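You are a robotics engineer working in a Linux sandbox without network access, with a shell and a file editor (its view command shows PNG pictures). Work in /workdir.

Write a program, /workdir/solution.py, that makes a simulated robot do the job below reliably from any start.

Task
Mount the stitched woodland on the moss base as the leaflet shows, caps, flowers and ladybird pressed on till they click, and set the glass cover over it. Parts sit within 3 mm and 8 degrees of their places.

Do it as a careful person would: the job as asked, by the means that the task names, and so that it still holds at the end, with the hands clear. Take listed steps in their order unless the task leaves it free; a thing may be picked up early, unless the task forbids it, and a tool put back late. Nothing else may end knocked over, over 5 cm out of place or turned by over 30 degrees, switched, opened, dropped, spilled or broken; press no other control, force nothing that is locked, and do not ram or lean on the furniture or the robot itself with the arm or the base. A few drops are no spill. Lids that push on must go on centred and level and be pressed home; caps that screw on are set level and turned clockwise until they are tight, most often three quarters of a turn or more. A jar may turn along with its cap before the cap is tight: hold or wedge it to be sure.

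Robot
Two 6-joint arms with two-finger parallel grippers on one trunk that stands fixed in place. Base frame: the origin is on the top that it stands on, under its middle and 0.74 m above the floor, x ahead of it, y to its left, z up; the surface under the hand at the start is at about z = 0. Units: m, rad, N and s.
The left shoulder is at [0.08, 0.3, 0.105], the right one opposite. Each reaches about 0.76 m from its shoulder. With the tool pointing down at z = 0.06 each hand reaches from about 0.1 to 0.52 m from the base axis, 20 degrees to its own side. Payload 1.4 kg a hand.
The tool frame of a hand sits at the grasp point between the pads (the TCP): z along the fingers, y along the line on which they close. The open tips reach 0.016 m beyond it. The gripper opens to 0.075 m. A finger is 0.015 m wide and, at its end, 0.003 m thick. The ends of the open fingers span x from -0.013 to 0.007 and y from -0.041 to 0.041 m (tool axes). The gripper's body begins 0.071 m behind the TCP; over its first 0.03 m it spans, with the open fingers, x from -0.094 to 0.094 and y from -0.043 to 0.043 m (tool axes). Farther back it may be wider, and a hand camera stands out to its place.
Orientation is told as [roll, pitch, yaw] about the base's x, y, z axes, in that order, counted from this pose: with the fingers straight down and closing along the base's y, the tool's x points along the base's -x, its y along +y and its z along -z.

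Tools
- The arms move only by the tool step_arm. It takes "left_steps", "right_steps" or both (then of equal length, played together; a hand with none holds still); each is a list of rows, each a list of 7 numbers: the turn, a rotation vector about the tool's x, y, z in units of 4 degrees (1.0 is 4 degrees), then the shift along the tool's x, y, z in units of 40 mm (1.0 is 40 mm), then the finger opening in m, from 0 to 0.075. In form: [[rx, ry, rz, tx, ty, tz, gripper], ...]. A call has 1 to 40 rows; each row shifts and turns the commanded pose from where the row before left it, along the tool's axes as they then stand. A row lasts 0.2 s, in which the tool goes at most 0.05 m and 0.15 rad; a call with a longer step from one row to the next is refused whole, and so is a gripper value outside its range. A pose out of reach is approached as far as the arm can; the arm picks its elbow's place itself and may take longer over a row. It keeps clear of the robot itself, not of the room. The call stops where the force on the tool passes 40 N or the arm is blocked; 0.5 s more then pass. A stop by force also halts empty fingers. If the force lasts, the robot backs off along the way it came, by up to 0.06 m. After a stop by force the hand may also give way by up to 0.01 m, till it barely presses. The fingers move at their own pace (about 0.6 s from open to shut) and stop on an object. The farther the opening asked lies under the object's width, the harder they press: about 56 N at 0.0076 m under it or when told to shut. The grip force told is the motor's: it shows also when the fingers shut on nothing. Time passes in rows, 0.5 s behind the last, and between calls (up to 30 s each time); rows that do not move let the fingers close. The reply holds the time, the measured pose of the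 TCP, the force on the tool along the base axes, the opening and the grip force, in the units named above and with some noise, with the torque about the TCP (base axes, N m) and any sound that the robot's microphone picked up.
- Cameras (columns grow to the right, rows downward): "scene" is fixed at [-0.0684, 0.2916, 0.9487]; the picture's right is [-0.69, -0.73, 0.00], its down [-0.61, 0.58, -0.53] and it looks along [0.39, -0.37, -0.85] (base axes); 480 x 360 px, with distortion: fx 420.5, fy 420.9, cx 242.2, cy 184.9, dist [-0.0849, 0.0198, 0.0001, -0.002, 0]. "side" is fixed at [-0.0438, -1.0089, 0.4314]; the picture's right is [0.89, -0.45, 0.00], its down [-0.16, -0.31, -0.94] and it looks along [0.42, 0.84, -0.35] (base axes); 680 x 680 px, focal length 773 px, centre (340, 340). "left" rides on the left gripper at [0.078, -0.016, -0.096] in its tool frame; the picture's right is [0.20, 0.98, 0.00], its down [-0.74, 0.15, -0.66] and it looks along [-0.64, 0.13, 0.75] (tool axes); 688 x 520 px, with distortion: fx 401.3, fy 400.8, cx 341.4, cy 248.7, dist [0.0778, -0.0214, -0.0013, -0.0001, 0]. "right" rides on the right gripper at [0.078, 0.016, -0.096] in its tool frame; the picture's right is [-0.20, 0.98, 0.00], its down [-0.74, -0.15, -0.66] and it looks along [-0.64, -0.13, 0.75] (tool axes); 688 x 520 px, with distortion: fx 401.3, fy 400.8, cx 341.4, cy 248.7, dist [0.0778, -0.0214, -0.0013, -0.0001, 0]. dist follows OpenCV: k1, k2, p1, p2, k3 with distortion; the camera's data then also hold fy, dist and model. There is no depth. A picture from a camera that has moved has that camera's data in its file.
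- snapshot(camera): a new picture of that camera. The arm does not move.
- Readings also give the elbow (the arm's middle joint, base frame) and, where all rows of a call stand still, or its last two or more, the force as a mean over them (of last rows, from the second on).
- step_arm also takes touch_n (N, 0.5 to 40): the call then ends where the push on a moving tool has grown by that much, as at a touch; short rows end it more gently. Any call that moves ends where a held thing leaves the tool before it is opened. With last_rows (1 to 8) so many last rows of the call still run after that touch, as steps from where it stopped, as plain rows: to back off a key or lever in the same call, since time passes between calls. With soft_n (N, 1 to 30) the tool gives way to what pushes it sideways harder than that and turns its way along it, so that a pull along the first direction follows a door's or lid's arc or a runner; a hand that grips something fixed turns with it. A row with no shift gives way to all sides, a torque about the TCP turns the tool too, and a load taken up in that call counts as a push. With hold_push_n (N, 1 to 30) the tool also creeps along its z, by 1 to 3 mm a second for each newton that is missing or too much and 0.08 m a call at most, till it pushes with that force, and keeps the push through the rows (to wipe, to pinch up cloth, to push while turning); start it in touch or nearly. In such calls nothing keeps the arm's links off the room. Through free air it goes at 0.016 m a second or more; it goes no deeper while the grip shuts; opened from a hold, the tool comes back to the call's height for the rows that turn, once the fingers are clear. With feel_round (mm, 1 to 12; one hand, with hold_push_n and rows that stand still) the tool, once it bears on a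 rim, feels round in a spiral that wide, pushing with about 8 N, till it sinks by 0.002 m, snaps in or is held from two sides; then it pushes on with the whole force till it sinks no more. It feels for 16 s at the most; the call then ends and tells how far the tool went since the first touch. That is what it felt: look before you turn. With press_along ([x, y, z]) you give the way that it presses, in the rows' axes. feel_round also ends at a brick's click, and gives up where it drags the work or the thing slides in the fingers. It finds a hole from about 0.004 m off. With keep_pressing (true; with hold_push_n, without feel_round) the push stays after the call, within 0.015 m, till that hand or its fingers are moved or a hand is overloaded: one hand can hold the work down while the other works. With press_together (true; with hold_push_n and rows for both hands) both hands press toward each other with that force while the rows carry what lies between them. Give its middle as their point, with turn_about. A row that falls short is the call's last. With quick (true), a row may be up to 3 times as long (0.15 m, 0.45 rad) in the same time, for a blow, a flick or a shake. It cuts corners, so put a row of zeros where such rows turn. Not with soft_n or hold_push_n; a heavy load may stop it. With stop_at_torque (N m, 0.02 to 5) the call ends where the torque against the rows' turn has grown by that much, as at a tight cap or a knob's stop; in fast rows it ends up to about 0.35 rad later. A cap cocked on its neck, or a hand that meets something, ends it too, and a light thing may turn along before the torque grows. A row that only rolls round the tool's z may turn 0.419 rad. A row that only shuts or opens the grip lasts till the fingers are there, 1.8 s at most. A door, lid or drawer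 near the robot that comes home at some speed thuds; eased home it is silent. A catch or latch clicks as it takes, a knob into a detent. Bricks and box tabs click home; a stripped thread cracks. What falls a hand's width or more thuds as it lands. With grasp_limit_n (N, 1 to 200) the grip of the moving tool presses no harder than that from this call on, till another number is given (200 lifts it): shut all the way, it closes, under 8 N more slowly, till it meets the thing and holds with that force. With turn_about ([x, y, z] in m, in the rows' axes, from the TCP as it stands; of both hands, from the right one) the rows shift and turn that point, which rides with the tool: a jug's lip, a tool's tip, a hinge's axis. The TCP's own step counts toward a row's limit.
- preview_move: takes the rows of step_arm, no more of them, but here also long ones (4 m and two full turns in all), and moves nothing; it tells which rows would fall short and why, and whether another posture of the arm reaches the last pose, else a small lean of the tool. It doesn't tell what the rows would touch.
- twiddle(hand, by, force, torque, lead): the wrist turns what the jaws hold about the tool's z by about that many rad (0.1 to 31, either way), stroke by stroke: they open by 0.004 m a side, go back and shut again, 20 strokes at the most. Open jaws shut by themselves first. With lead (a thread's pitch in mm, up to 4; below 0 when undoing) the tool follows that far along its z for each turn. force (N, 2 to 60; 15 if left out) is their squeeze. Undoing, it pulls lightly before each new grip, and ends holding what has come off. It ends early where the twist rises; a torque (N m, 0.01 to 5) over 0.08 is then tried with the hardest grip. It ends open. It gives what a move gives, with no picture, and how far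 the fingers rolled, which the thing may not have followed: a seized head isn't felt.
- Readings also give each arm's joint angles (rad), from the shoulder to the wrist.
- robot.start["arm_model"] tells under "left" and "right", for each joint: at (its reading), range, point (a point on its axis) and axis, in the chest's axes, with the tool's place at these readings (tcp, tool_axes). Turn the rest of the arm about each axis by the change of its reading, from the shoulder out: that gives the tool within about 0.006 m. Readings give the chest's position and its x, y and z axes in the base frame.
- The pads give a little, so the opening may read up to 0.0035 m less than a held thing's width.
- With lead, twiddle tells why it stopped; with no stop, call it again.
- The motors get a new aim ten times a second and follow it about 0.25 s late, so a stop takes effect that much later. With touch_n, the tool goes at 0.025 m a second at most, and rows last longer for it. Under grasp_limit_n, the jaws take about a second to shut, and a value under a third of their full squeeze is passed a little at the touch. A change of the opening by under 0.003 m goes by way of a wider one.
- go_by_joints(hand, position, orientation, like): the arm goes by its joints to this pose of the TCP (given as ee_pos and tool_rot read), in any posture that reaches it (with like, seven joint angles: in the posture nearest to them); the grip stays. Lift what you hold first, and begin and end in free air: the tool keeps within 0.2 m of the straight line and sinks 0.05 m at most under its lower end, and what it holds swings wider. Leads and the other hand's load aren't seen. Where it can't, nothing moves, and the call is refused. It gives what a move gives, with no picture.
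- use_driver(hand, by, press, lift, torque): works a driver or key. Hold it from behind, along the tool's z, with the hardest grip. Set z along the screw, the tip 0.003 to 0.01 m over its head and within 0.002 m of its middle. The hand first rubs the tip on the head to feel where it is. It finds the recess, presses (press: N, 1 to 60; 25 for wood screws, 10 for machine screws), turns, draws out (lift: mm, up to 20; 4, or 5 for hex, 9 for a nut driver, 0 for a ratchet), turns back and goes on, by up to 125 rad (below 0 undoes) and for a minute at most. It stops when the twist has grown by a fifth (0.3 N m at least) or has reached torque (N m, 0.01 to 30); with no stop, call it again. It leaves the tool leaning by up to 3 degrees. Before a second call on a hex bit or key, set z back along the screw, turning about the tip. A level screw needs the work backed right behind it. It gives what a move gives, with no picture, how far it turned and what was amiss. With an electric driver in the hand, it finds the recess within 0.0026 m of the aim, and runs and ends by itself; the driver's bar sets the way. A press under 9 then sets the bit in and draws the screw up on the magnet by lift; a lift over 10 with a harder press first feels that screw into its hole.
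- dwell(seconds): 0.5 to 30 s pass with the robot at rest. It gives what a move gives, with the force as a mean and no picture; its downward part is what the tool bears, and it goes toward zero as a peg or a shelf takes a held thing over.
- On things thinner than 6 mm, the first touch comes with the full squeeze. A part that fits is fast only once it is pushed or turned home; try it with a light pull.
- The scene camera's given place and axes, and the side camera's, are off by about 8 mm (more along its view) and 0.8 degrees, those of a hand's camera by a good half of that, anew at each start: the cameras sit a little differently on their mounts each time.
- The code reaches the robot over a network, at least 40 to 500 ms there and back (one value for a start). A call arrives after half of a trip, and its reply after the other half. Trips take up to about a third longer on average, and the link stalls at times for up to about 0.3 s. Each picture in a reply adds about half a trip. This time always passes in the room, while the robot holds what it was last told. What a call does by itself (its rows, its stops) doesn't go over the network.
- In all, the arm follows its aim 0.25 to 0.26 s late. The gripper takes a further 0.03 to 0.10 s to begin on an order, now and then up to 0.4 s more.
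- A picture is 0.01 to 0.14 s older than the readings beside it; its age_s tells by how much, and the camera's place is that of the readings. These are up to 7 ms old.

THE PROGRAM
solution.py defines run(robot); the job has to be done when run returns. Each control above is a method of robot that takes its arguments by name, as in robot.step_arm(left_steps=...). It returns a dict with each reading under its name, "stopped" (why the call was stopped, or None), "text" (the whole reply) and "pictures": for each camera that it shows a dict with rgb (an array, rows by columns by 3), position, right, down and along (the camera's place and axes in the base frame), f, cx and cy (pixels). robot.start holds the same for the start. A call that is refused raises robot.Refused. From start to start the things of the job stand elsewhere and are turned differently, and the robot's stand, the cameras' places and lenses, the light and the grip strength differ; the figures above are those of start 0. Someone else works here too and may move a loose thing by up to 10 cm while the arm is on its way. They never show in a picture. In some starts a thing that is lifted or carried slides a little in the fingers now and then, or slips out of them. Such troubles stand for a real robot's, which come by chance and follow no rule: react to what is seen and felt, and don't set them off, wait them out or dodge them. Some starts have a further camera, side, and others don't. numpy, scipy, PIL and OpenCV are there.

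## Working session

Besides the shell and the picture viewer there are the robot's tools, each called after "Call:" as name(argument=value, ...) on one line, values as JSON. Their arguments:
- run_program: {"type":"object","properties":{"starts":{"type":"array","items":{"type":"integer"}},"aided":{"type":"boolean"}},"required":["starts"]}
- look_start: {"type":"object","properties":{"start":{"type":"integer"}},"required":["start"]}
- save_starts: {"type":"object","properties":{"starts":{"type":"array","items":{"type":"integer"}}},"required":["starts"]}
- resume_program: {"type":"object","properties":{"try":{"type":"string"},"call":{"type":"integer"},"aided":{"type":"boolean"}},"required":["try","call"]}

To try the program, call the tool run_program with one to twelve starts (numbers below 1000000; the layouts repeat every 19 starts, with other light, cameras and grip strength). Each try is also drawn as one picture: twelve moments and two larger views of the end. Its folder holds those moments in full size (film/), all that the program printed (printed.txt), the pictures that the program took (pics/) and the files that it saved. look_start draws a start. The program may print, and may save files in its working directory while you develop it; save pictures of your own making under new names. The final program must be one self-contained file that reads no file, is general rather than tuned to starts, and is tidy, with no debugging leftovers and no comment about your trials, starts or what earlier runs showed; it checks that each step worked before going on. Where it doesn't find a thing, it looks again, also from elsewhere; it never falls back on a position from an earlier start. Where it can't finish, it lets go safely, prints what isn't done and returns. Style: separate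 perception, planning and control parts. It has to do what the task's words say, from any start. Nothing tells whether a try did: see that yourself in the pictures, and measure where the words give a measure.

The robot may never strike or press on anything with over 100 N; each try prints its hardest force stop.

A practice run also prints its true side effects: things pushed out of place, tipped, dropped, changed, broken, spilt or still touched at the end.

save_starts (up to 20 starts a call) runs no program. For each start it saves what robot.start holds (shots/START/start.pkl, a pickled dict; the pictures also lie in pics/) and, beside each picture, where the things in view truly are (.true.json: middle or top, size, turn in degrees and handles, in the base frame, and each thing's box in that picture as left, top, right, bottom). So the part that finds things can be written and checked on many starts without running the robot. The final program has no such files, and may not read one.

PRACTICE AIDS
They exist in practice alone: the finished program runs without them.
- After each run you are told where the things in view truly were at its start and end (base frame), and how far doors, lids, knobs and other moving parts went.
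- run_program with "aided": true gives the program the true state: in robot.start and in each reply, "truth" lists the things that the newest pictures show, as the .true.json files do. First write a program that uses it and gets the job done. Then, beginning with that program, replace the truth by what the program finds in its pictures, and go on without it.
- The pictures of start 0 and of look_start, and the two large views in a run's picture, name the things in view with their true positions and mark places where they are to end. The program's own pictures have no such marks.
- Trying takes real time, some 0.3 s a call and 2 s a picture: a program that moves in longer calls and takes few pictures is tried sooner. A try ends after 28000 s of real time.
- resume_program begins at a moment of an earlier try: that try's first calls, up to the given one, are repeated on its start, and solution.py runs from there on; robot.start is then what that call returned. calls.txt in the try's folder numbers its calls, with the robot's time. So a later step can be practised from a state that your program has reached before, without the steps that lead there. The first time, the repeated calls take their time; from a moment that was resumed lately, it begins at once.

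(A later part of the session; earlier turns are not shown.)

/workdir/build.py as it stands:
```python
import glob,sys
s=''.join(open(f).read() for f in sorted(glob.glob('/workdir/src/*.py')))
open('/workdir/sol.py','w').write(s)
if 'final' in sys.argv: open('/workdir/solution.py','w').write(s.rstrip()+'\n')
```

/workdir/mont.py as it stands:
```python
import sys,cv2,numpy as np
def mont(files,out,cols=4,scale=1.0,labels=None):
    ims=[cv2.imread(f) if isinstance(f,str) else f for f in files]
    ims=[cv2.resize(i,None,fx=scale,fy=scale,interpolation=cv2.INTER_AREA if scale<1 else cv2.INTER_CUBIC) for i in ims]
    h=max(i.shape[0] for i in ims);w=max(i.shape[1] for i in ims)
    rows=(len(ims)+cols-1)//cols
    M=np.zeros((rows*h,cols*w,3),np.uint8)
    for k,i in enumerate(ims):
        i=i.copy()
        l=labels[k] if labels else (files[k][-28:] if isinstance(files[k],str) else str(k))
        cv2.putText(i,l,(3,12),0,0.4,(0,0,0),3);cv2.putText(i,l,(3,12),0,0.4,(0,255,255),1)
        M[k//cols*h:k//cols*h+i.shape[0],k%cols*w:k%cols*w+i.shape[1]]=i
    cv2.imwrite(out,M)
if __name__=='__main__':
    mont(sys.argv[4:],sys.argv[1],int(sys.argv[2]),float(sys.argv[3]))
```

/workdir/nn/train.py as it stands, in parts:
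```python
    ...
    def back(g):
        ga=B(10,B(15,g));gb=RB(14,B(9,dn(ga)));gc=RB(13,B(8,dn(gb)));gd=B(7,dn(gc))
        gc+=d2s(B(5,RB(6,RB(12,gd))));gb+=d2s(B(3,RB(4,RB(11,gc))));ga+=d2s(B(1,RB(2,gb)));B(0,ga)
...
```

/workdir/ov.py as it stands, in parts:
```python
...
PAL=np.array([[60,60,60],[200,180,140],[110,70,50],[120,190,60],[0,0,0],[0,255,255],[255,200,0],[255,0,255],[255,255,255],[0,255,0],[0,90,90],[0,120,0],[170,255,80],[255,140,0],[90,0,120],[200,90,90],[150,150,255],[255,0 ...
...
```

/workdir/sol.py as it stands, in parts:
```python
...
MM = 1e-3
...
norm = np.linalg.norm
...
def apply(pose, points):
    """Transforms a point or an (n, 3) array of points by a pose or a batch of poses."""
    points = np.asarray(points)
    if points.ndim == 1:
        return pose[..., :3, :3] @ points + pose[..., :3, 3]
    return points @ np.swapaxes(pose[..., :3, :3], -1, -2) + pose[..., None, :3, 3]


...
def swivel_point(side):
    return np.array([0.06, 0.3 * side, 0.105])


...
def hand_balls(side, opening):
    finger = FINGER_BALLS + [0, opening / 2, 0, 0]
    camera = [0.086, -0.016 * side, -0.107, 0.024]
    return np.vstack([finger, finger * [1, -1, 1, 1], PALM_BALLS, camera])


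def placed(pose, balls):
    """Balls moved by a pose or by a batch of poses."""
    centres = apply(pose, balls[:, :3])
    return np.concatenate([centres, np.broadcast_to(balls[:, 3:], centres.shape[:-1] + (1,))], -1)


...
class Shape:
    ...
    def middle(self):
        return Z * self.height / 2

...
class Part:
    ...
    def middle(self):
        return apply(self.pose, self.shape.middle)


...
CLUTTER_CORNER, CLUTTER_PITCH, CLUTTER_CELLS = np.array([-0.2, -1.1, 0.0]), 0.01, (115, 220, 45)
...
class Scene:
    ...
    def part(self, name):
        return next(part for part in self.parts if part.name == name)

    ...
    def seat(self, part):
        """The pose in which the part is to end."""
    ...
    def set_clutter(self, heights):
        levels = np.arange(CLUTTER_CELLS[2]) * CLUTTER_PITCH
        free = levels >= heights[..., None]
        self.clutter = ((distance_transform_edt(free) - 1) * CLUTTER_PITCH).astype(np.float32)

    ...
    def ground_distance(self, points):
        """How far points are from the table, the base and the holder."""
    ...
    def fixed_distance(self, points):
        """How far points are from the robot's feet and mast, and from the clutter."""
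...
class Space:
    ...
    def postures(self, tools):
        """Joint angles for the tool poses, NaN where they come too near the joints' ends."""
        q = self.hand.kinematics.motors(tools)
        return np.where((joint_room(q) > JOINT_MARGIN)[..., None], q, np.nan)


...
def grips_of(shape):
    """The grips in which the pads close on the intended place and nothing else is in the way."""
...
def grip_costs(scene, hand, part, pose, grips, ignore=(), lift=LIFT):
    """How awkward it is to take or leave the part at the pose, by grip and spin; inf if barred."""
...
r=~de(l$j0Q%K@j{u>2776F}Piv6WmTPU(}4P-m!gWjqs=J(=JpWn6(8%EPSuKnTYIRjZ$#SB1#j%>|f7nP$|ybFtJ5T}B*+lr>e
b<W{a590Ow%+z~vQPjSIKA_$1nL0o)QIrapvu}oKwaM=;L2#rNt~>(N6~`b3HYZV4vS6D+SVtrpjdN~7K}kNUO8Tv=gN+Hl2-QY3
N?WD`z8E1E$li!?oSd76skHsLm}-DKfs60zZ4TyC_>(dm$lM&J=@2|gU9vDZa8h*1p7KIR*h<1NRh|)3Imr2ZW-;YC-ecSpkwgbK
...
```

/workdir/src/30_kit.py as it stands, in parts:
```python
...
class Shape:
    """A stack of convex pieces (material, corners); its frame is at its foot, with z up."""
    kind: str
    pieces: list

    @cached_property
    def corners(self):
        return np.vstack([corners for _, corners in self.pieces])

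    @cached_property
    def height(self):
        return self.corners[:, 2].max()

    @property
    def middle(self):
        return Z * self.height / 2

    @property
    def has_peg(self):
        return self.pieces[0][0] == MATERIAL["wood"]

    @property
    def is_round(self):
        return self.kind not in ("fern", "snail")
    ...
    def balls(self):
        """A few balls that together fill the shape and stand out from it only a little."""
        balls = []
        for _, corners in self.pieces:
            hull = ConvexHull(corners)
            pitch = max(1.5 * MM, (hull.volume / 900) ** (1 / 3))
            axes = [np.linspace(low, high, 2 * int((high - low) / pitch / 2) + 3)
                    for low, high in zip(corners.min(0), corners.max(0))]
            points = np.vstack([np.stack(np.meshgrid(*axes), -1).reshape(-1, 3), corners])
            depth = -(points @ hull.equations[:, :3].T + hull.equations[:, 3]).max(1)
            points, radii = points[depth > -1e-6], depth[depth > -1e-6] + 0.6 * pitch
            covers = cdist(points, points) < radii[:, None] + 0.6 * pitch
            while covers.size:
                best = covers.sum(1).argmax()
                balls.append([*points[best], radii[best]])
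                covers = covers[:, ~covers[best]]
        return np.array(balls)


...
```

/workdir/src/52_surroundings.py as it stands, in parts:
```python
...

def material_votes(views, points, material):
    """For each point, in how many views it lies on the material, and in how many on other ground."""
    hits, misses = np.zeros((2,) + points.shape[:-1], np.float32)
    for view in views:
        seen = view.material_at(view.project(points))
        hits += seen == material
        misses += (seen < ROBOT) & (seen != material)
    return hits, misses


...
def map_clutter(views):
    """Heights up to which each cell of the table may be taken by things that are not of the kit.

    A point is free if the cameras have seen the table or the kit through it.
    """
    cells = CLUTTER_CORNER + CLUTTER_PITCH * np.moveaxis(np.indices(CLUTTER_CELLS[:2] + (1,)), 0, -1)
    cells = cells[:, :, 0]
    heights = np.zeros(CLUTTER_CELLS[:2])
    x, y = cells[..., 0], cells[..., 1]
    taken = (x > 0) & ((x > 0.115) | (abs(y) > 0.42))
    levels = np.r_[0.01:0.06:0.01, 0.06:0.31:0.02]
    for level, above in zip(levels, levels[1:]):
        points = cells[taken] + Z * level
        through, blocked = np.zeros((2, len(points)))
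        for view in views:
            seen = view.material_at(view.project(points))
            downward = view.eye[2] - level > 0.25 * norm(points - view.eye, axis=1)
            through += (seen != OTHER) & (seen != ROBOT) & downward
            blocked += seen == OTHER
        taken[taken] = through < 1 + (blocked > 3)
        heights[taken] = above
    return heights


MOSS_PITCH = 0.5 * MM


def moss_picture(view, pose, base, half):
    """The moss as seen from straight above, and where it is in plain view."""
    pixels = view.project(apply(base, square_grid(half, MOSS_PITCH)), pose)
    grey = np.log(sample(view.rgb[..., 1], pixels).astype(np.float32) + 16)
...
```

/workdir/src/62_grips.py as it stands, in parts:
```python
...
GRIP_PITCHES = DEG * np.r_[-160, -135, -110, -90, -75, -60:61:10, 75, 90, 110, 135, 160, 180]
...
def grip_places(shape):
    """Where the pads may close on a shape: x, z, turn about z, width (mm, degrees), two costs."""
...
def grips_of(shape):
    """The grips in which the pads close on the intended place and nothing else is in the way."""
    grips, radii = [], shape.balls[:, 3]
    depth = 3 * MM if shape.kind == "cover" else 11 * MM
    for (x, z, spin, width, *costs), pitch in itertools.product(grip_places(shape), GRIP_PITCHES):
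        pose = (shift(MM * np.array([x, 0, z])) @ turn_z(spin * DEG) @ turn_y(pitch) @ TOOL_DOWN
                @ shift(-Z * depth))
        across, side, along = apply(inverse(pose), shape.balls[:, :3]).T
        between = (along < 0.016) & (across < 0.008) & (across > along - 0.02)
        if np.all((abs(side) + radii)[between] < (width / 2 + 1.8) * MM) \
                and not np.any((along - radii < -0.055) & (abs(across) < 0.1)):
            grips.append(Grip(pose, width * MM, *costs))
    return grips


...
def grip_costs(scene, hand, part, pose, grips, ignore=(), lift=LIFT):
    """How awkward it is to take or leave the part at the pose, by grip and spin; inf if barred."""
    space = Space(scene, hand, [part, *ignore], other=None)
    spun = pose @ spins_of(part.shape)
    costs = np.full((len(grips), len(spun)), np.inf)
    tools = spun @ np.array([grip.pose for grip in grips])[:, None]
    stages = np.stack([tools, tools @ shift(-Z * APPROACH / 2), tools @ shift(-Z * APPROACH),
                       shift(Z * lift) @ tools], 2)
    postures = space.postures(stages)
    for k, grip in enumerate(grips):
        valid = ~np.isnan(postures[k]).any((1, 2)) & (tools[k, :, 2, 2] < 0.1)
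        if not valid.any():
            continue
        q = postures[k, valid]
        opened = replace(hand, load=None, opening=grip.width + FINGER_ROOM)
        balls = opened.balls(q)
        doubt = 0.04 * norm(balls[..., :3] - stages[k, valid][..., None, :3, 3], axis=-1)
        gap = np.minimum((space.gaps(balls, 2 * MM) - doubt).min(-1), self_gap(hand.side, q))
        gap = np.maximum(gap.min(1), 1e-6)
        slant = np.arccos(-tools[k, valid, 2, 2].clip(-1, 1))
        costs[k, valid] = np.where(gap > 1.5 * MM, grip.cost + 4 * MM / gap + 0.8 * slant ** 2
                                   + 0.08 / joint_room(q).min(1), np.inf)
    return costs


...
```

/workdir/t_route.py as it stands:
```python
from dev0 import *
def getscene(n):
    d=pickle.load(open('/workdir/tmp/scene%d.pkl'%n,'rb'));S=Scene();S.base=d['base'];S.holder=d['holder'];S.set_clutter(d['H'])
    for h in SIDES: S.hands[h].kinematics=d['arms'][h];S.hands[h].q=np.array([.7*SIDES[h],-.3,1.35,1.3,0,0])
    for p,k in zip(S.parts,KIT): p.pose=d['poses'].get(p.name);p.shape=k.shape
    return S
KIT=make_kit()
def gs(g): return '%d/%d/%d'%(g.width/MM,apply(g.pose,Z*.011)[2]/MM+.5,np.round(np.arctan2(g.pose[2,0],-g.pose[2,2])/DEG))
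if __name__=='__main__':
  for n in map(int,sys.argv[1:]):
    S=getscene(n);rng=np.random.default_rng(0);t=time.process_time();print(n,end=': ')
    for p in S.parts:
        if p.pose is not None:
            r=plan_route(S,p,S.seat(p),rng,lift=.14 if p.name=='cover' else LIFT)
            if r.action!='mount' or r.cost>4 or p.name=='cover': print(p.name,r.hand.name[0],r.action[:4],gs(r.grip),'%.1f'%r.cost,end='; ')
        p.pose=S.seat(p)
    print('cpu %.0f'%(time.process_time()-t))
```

View /workdir/v/a.png

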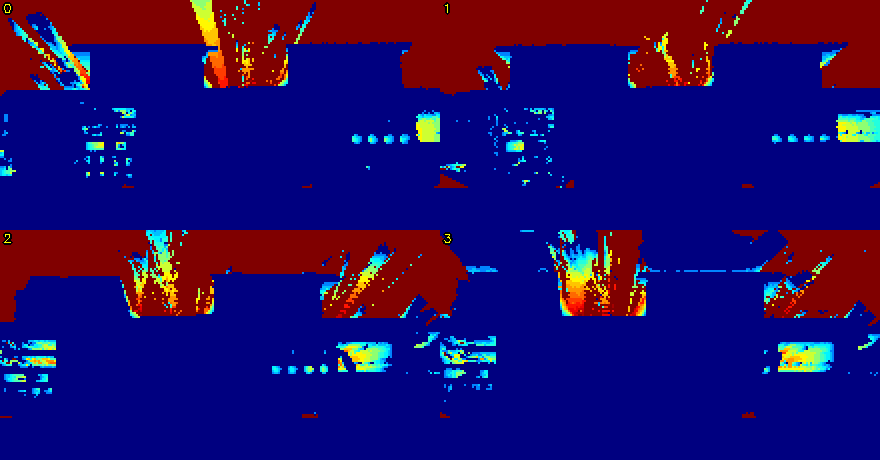

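```bash
cd /workdir; python3 - <<'E'
s=open('src/52_surroundings.py').read()
s=s.replace("taken = (x > 0) &","taken = (x > 0.04) &")
s=s.replace("""        heights[taken] = above
    return heights
""","""        heights[taken] = above
    return np.where(x > FARTHEST, 0.45, np.minimum(heights, leaflet_slope(heights > 0)))


def leaflet_slope(taken):
    \"\"\"Limits to the heights of cells: what covers much of the table is a leaflet, and leans back.\"\"\"
    large = cv2.morphologyEx(taken.astype(np.uint8), cv2.MORPH_OPEN, np.ones((13, 1))) > 0
    large &= np.arange(len(taken))[:, None] * CLUTTER_PITCH + CLUTTER_CORNER[0] > 0.42
    return np.where(large, 0.01 + 1.5 * CLUTTER_PITCH * np.cumsum(large, 0), np.inf)
""").replace("def material_votes(","FARTHEST = 0.72                      # the arms stay within this distance ahead\n\n\ndef material_votes(")
open('src/52_surroundings.py','w').write(s)
s=open('t_route.py').read()
s=s.replace("S.set_clutter(d['H'])","H=d['H'];H[:25]=0;H=np.minimum(H,leaflet_slope(H>0));H[93:]=.45;S.set_clutter(H)")
s=s.replace("            if r.action!=","            if r.cost==np.inf: print('\\n ',p.name,'INF',np.array([grip_costs(S,h,p,P,grips_of(p.shape)).min() for P in(p.pose,S.seat(p)) for h in S.hands.values()]).round(1),p.middle.round(2),end='; ')\n            elif r.action!=")
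open('t_route.py','w').write(s)
E
python3 build.py; python3 t_route.py 0 7 12; python3 - <<'E'
import sys;sys.path.insert(0,'/workdir')
from t_route import *
for k in KIT[1:]: print(k.name,len(k.shape.balls),len(grips_of(k.shape)),' '.join(map(gs,grips_of(k.shape))) if k.name in('cover','tall fern','snail','short stem') else '')
E
```

```text
0: snail l moun 19/28/-30 5.2; 
  tall fern INF [inf inf 0.8 0.7] [0.58 0.17 0.  ]; 
  short fern INF [inf inf 1.5 0.7] [0.49 0.22 0.  ]; 
  yellow cap INF [inf inf 0.8 0.7] [ 0.46 -0.29  0.01]; 
  brown cap INF [inf inf 0.6 0.6] [ 0.32 -0.29  0.01]; red cap r moun 52/8/10 5.5; ladybird r moun 18/7/20 4.8; cover r moun 27/161/-50 1.8; cpu 7
7: 
  outer acorn INF [inf inf 1.1 1. ] [0.14 0.34 0.01]; 
  snail INF [inf inf 0.6 0.6] [0.19 0.33 0.01]; 
  tall fern INF [inf inf 0.7 0.8] [0.57 0.26 0.  ]; 
  short fern INF [inf inf 0.9 0.8] [0.19 0.25 0.01]; 
  yellow cap INF [inf inf 0.7 0.7] [ 0.16 -0.22  0.01]; brown cap r moun 42/8/30 6.6; 
  red cap INF [inf inf 0.5 0.5] [ 0.08 -0.15  0.01]; ladybird r moun 18/7/20 4.5; cover r moun 27/161/-50 1.8; cpu 8
12: 
  inner acorn INF [inf inf 1.  1.9] [0.27 0.72 0.01]; 
  snail INF [inf inf 0.6 inf] [0.55 0.61 0.02]; 
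  tall fern INF [inf inf 0.6 inf] [0.07 0.5  0.  ]; 
  short fern INF [inf inf 0.7 inf] [0.54 0.54 0.  ]; 
  red cap INF [inf inf 0.5 1.2] [0.23 0.09 0.01]; cover r set  27/161/-50 5.6; cpu 5
outer acorn 37 41 
snail 45 102 13/27/-160 13/27/-135 13/27/-110 13/27/-90 13/27/-75 13/27/-60 13/27/-50 13/27/-40 13/27/-30 13/27/-20 13/27/-10 13/27/0 13/27/10 13/27/20 13/27/30 13/27/40 13/27/50 13/27/60 13/27/75 13/27/90 13/27/110 13/27/135 13/27/160 13/27/180 13/27/-160 13/27/-135 13/27/-110 13/27/-90 13/27/-75 13/27/-60 13/27/-50 13/27/-40 13/27/-30 13/27/-20 13/27/-10 13/27/0 13/27/10 13/27/20 13/27/30 13/27/40 13/27/50 13/27/60 13/27/75 13/27/90 13/27/110 13/27/135 13/27/160 13/27/180 14/5/-160 14/5/-135 14/5/-110 14/5/75 14/5/90 14/5/110 14/5/135 14/5/160 14/5/180 14/5/-160 14/5/-135 14/5/-110 14/5/75 14/5/90 14/5/110 14/5/135 14/5/160 14/5/180 19/28/-110 19/28/-90 19/28/-75 19/28/-60 19/28/-50 19/28/-40 19/28/-30 19/28/-20 19/28/-10 19/28/0 19/28/10 19/28/20 19/28/30 19/28/40 19/28/50 19/28/60 19/28/75 19/28/90 19/28/-110 19/28/-90 19/28/-75 19/28/-60 19/28/-50 19/28/-40 19/28/-30 19/28/-20 19/28/-10 19/28/0 19/28/10 19/28/20 19/28/30 19/28/40 19/28/50 19/28/60 19/28/75 19/28/90
short stalk 44 19 
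medium stalk 45 41 
tall stalk 47 62 
tall fern 69 70 4/45/-135 4/45/-110 4/45/-90 4/45/-75 4/45/-60 4/45/-50 4/45/-40 4/45/-30 4/45/-20 4/45/-10 4/45/0 4/45/10 4/45/20 4/45/30 4/45/40 4/45/50 4/45/60 4/45/75 4/45/90 4/77/-135 4/77/-110 4/77/-90 4/77/-75 4/77/-60 4/77/-50 4/77/-40 4/77/-30 4/77/-20 4/77/-10 4/77/0 4/77/10 4/77/20 4/77/30 4/77/40 4/77/50 4/77/60 4/77/75 4/77/90 4/77/110 12/18/-160 12/18/-135 12/18/-110 12/18/-90 12/18/-75 12/18/-60 12/18/-50 12/18/-40 12/18/40 12/18/50 12/18/60 12/18/75 12/18/90 12/18/110 12/18/135 12/18/160 12/18/180 20/17/-160 20/17/-135 20/17/-110 20/17/-90 20/17/-75 20/17/40 20/17/50 20/17/60 20/17/75 20/17/90 20/17/110 20/17/135 20/17/160 20/17/180
short fern 66 78 
short stem 48 33 13/39/-160 13/39/-135 13/39/-110 13/39/-90 13/39/-75 13/39/-60 13/39/-50 13/39/-40 13/39/-30 13/39/-20 13/39/-10 13/39/0 13/39/10 13/39/20 13/39/30 13/39/40 13/39/50 13/39/60 13/39/75 13/39/90 13/39/110 13/39/135 13/39/160 13/39/180 9/28/-135 9/28/-110 9/28/-90 9/28/-75 9/28/40 9/28/50 9/28/60 9/28/75 9/28/90
tall stem 44 48 
yellow cap 24 48 
white flower 74 28 
brown cap 26 48 
blue flower 74 28 
red cap 30 48 
ladybird 19 48 
cover 26 13 27/162/-60 27/161/-50 27/160/-40 27/159/-30 27/158/-20 27/158/-10 27/158/0 27/158/10 27/158/20 27/159/30 27/160/40 27/161/50 27/162/60
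```

```bash
cd /workdir; python3 - <<'E'
s=open('src/62_grips.py').read()
s=s.replace("""    grips, radii = [], shape.balls[:, 3]
    depth = 3 * MM if shape.kind == "cover" else 11 * MM
    for (x, z, spin, width, *costs), pitch in itertools.product(grip_places(shape), GRIP_PITCHES):
""","""    grips, radii = [], shape.balls[:, 3]
    for (x, z, spin, width, *costs), pitch in itertools.product(grip_places(shape), GRIP_PITCHES):
        depth = MM * (5 if shape.kind == "cover" else 13 if spin % 180 else 11)
""")
s=s.replace("""        if np.all((abs(side) + radii)[between] < (width / 2 + 1.8) * MM) \\
                and not np.any((along - radii < -0.055) & (abs(across) < 0.1)):
""","""        body = hand_balls(0, width * MM)
        if np.all((abs(side) + radii)[between] < (width / 2 + 1.8) * MM) \\
                and shape.gaps(placed(pose, body[body[:, 2] < -0.03] * [1, 1.05, 1, 1])).min() > 0:
""")
s=s.replace("""    postures = space.postures(stages)
""","""    postures = space.postures(stages)
    foot = scene.ground_distance(apply(pose, part.shape.corners)).min()
    slack = 1.5 * MM - (foot if abs(foot) < 8 * MM else 0)
""").replace("""        doubt = 0.04 * norm(balls[..., :3] - stages[k, valid][..., None, :3, 3], axis=-1)
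        gap = np.minimum((space.gaps(balls, 2 * MM) - doubt)""","""        doubt = 0.04 * norm(balls[..., :3] - balls[..., :1, :3], axis=-1) - 0.04 * opened.opening
        gap = np.minimum((space.gaps(balls, slack) - doubt.clip(0))""")
open('src/62_grips.py','w').write(s)
s=open('src/30_kit.py').read()
s=s.replace('''    @cached_property
    def balls(self):''','''    @cached_property
    def hulls(self):
        return [ConvexHull(corners) for _, corners in self.pieces]

    def gaps(self, balls):
        """How far at least each ball, given in the shape's frame, is from the shape."""
        return np.min([(balls[:, :3] @ hull.equations[:, :3].T + hull.equations[:, 3]).max(1)
                       for hull in self.hulls], 0) - balls[:, 3]

    @cached_property
    def balls(self):''').replace("""        for _, corners in self.pieces:
            hull = ConvexHull(corners)
""","""        for (_, corners), hull in zip(self.pieces, self.hulls):
""")
open('src/30_kit.py','w').write(s)
E
python3 build.py; python3 t_route.py 0 1 3 5 6 7 11 12 13 14 16 18 2 4 17; cat tmp/train3.log | tail -1
```

```text
0: snail l moun 19/30/-20 4.7; 
  tall fern INF [inf inf 0.8 0.7] [0.58 0.17 0.  ]; short fern l hand 20/17/90 6.4; cover r moun 27/162/-50 1.8; cpu 5
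1: inner acorn l moun 16/31/50 5.0; 
  short stalk INF [inf inf 0.6 inf] [0.48 0.49 0.01]; 
  short fern INF [1.3 inf 0.7 inf] [0.47 0.25 0.  ]; cover l moun 27/162/-50 1.8; cpu 4
3: snail l moun 19/30/10 5.6; tall fern l hand 20/18/75 8.7; short fern l hand 20/16/110 6.8; 
  blue flower INF [inf inf 0.6 0.6] [0.27 0.51 0.01]; ladybird r moun 18/7/30 4.1; cover r moun 27/162/-50 2.0; cpu 4
5: 
  tall fern INF [inf inf 0.8 0.8] [0.5  0.26 0.  ]; 
  short fern INF [3.1 inf 0.8 0.7] [0.18 0.46 0.01]; blue flower l hand 28/11/160 7.5; ladybird r moun 18/7/-20 4.1; cover r moun 27/162/-50 1.7; cpu 6
6: snail r hand 14/5/75 10.1; 
  tall fern INF [inf inf 0.7 0.7] [0.39 0.37 0.  ]; 
  short fern INF [inf inf 1.5 0.7] [0.28 0.35 0.01]; 
  red cap INF [inf inf 0.6 0.5] [ 0.15 -0.32  0.01]; ladybird r hand 18/7/180 13.4; cover r moun 27/162/-50 1.8; cpu 5
7: 
  outer acorn INF [inf inf 1.1 0.9] [0.14 0.34 0.01]; 
  snail INF [inf inf 0.6 0.6] [0.19 0.33 0.01]; 
  tall fern INF [inf inf 0.7 0.8] [0.57 0.26 0.  ]; 
  short fern INF [inf inf 0.9 0.8] [0.19 0.25 0.01]; ladybird r moun 18/7/20 4.0; cover r moun 27/162/-50 1.8; cpu 6
11: 
  tall fern INF [inf inf 0.7 inf] [0.61 0.73 0.01]; 
  short fern INF [1.4 inf 0.6 inf] [0.46 0.4  0.  ]; cover l moun 27/163/-60 2.4; cpu 5
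12: 
  inner acorn INF [inf inf 0.9 1.9] [0.27 0.72 0.01]; 
  snail INF [inf inf 0.6 inf] [0.55 0.61 0.02]; 
  tall fern INF [1.2 inf 0.6 inf] [0.07 0.5  0.  ]; 
  short fern INF [inf inf 0.7 inf] [0.54 0.54 0.  ]; cover l moun 27/164/-75 3.3; cpu 5
13: 
  tall fern INF [1.1 inf 0.7 inf] [0.16 0.45 0.  ]; 
  short fern INF [inf inf 0.7 inf] [0.5  0.63 0.  ]; cover l moun 27/162/-50 1.8; cpu 4
14: 
  tall fern INF [2.3 inf 0.7 0.8] [0.07 0.15 0.  ]; short fern l hand 20/16/-135 6.6; cover r moun 27/161/-40 1.6; cpu 6
16: outer acorn r hand 19/22/90 9.0; snail l hand 14/5/-90 10.4; 
  tall fern INF [inf inf 0.8 0.7] [0.36 0.32 0.  ]; short fern l hand 20/17/90 7.5; 
  red cap INF [inf inf 0.8 0.6] [ 0.15 -0.32  0.01]; cover r moun 27/162/-50 2.2; cpu 6
18: 
  snail INF [1.5 inf 0.6 1.2] [0.32 0.73 0.02]; 
  tall fern INF [1.2 inf 0.7 inf] [0.09 0.56 0.  ]; 
  short fern INF [inf inf 0.7 1.3] [0.52 0.6  0.  ]; cover l moun 27/163/-60 2.3; cpu 4
2: tall fern l hand 20/16/-135 6.6; 
  short fern INF [inf inf 0.8 0.8] [ 0.47 -0.06  0.  ]; ladybird r hand 18/7/180 11.0; cover r moun 27/162/-50 2.0; cpu 5
4: 
  snail INF [0.4 inf 0.6 0.6] [0.15 0.39 0.02]; 
  tall fern INF [inf inf 0.6 0.8] [0.12 0.09 0.  ]; 
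  short fern INF [inf inf 0.7 0.8] [0.5  0.32 0.  ]; cover r moun 27/162/-50 1.7; cpu 5
17: tall fern l hand 20/17/90 6.4; short fern l hand 20/16/110 6.4; cover r moun 27/162/-50 1.9; cpu 5
750 140 0.3008
```

```bash
cd /workdir; cat > topmap.py <<'E'
from t_route import *
from ov import PAL,mont
def topmap(S,c=None,z=600,size=(420,400),extra=()):
    c=S.holder[:2,3]*[0,1]+[.33,-.01] if c is None else c;im=np.full((*size,3),(190,205,215),np.uint8)
    px=lambda P:np.rint(-(P[...,:2]-c)[...,::-1]*z+[size[1]/2,size[0]/2]).astype(np.int32)
    g=np.stack(np.meshgrid(-(np.arange(size[0])-size[0]/2)/z+c[0],-(np.arange(size[1])-size[1]/2)/z+c[1],[.005],indexing='ij'),-1)[:,:,0]
    im[S.ground_distance(g)<0]=(120,150,180);im[S.fixed_distance(g)<0]=130
    for s in(1,-1): cv2.circle(im,tuple(px(swivel_point(s))),int(.47*z),(255,255,255))
    for sh,pose in [(p.shape,p.pose) for p in S.parts if p.pose is not None]+list(extra):
        for m,C in sh.pieces:
            h=cv2.convexHull(px(apply(pose,C)));cv2.fillConvexPoly(im,h,PAL[m][::-1].tolist()) if m else cv2.polylines(im,[h],True,0)
    return im
if __name__=='__main__':
    N=sys.argv[1:];mont([topmap(getscene(int(n))) for n in N],'v/a.png',4,1,N)
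E
python3 topmap.py 0 1 3 5 6 7 11 12 13 16 18 4
```

```text
(no output)
```

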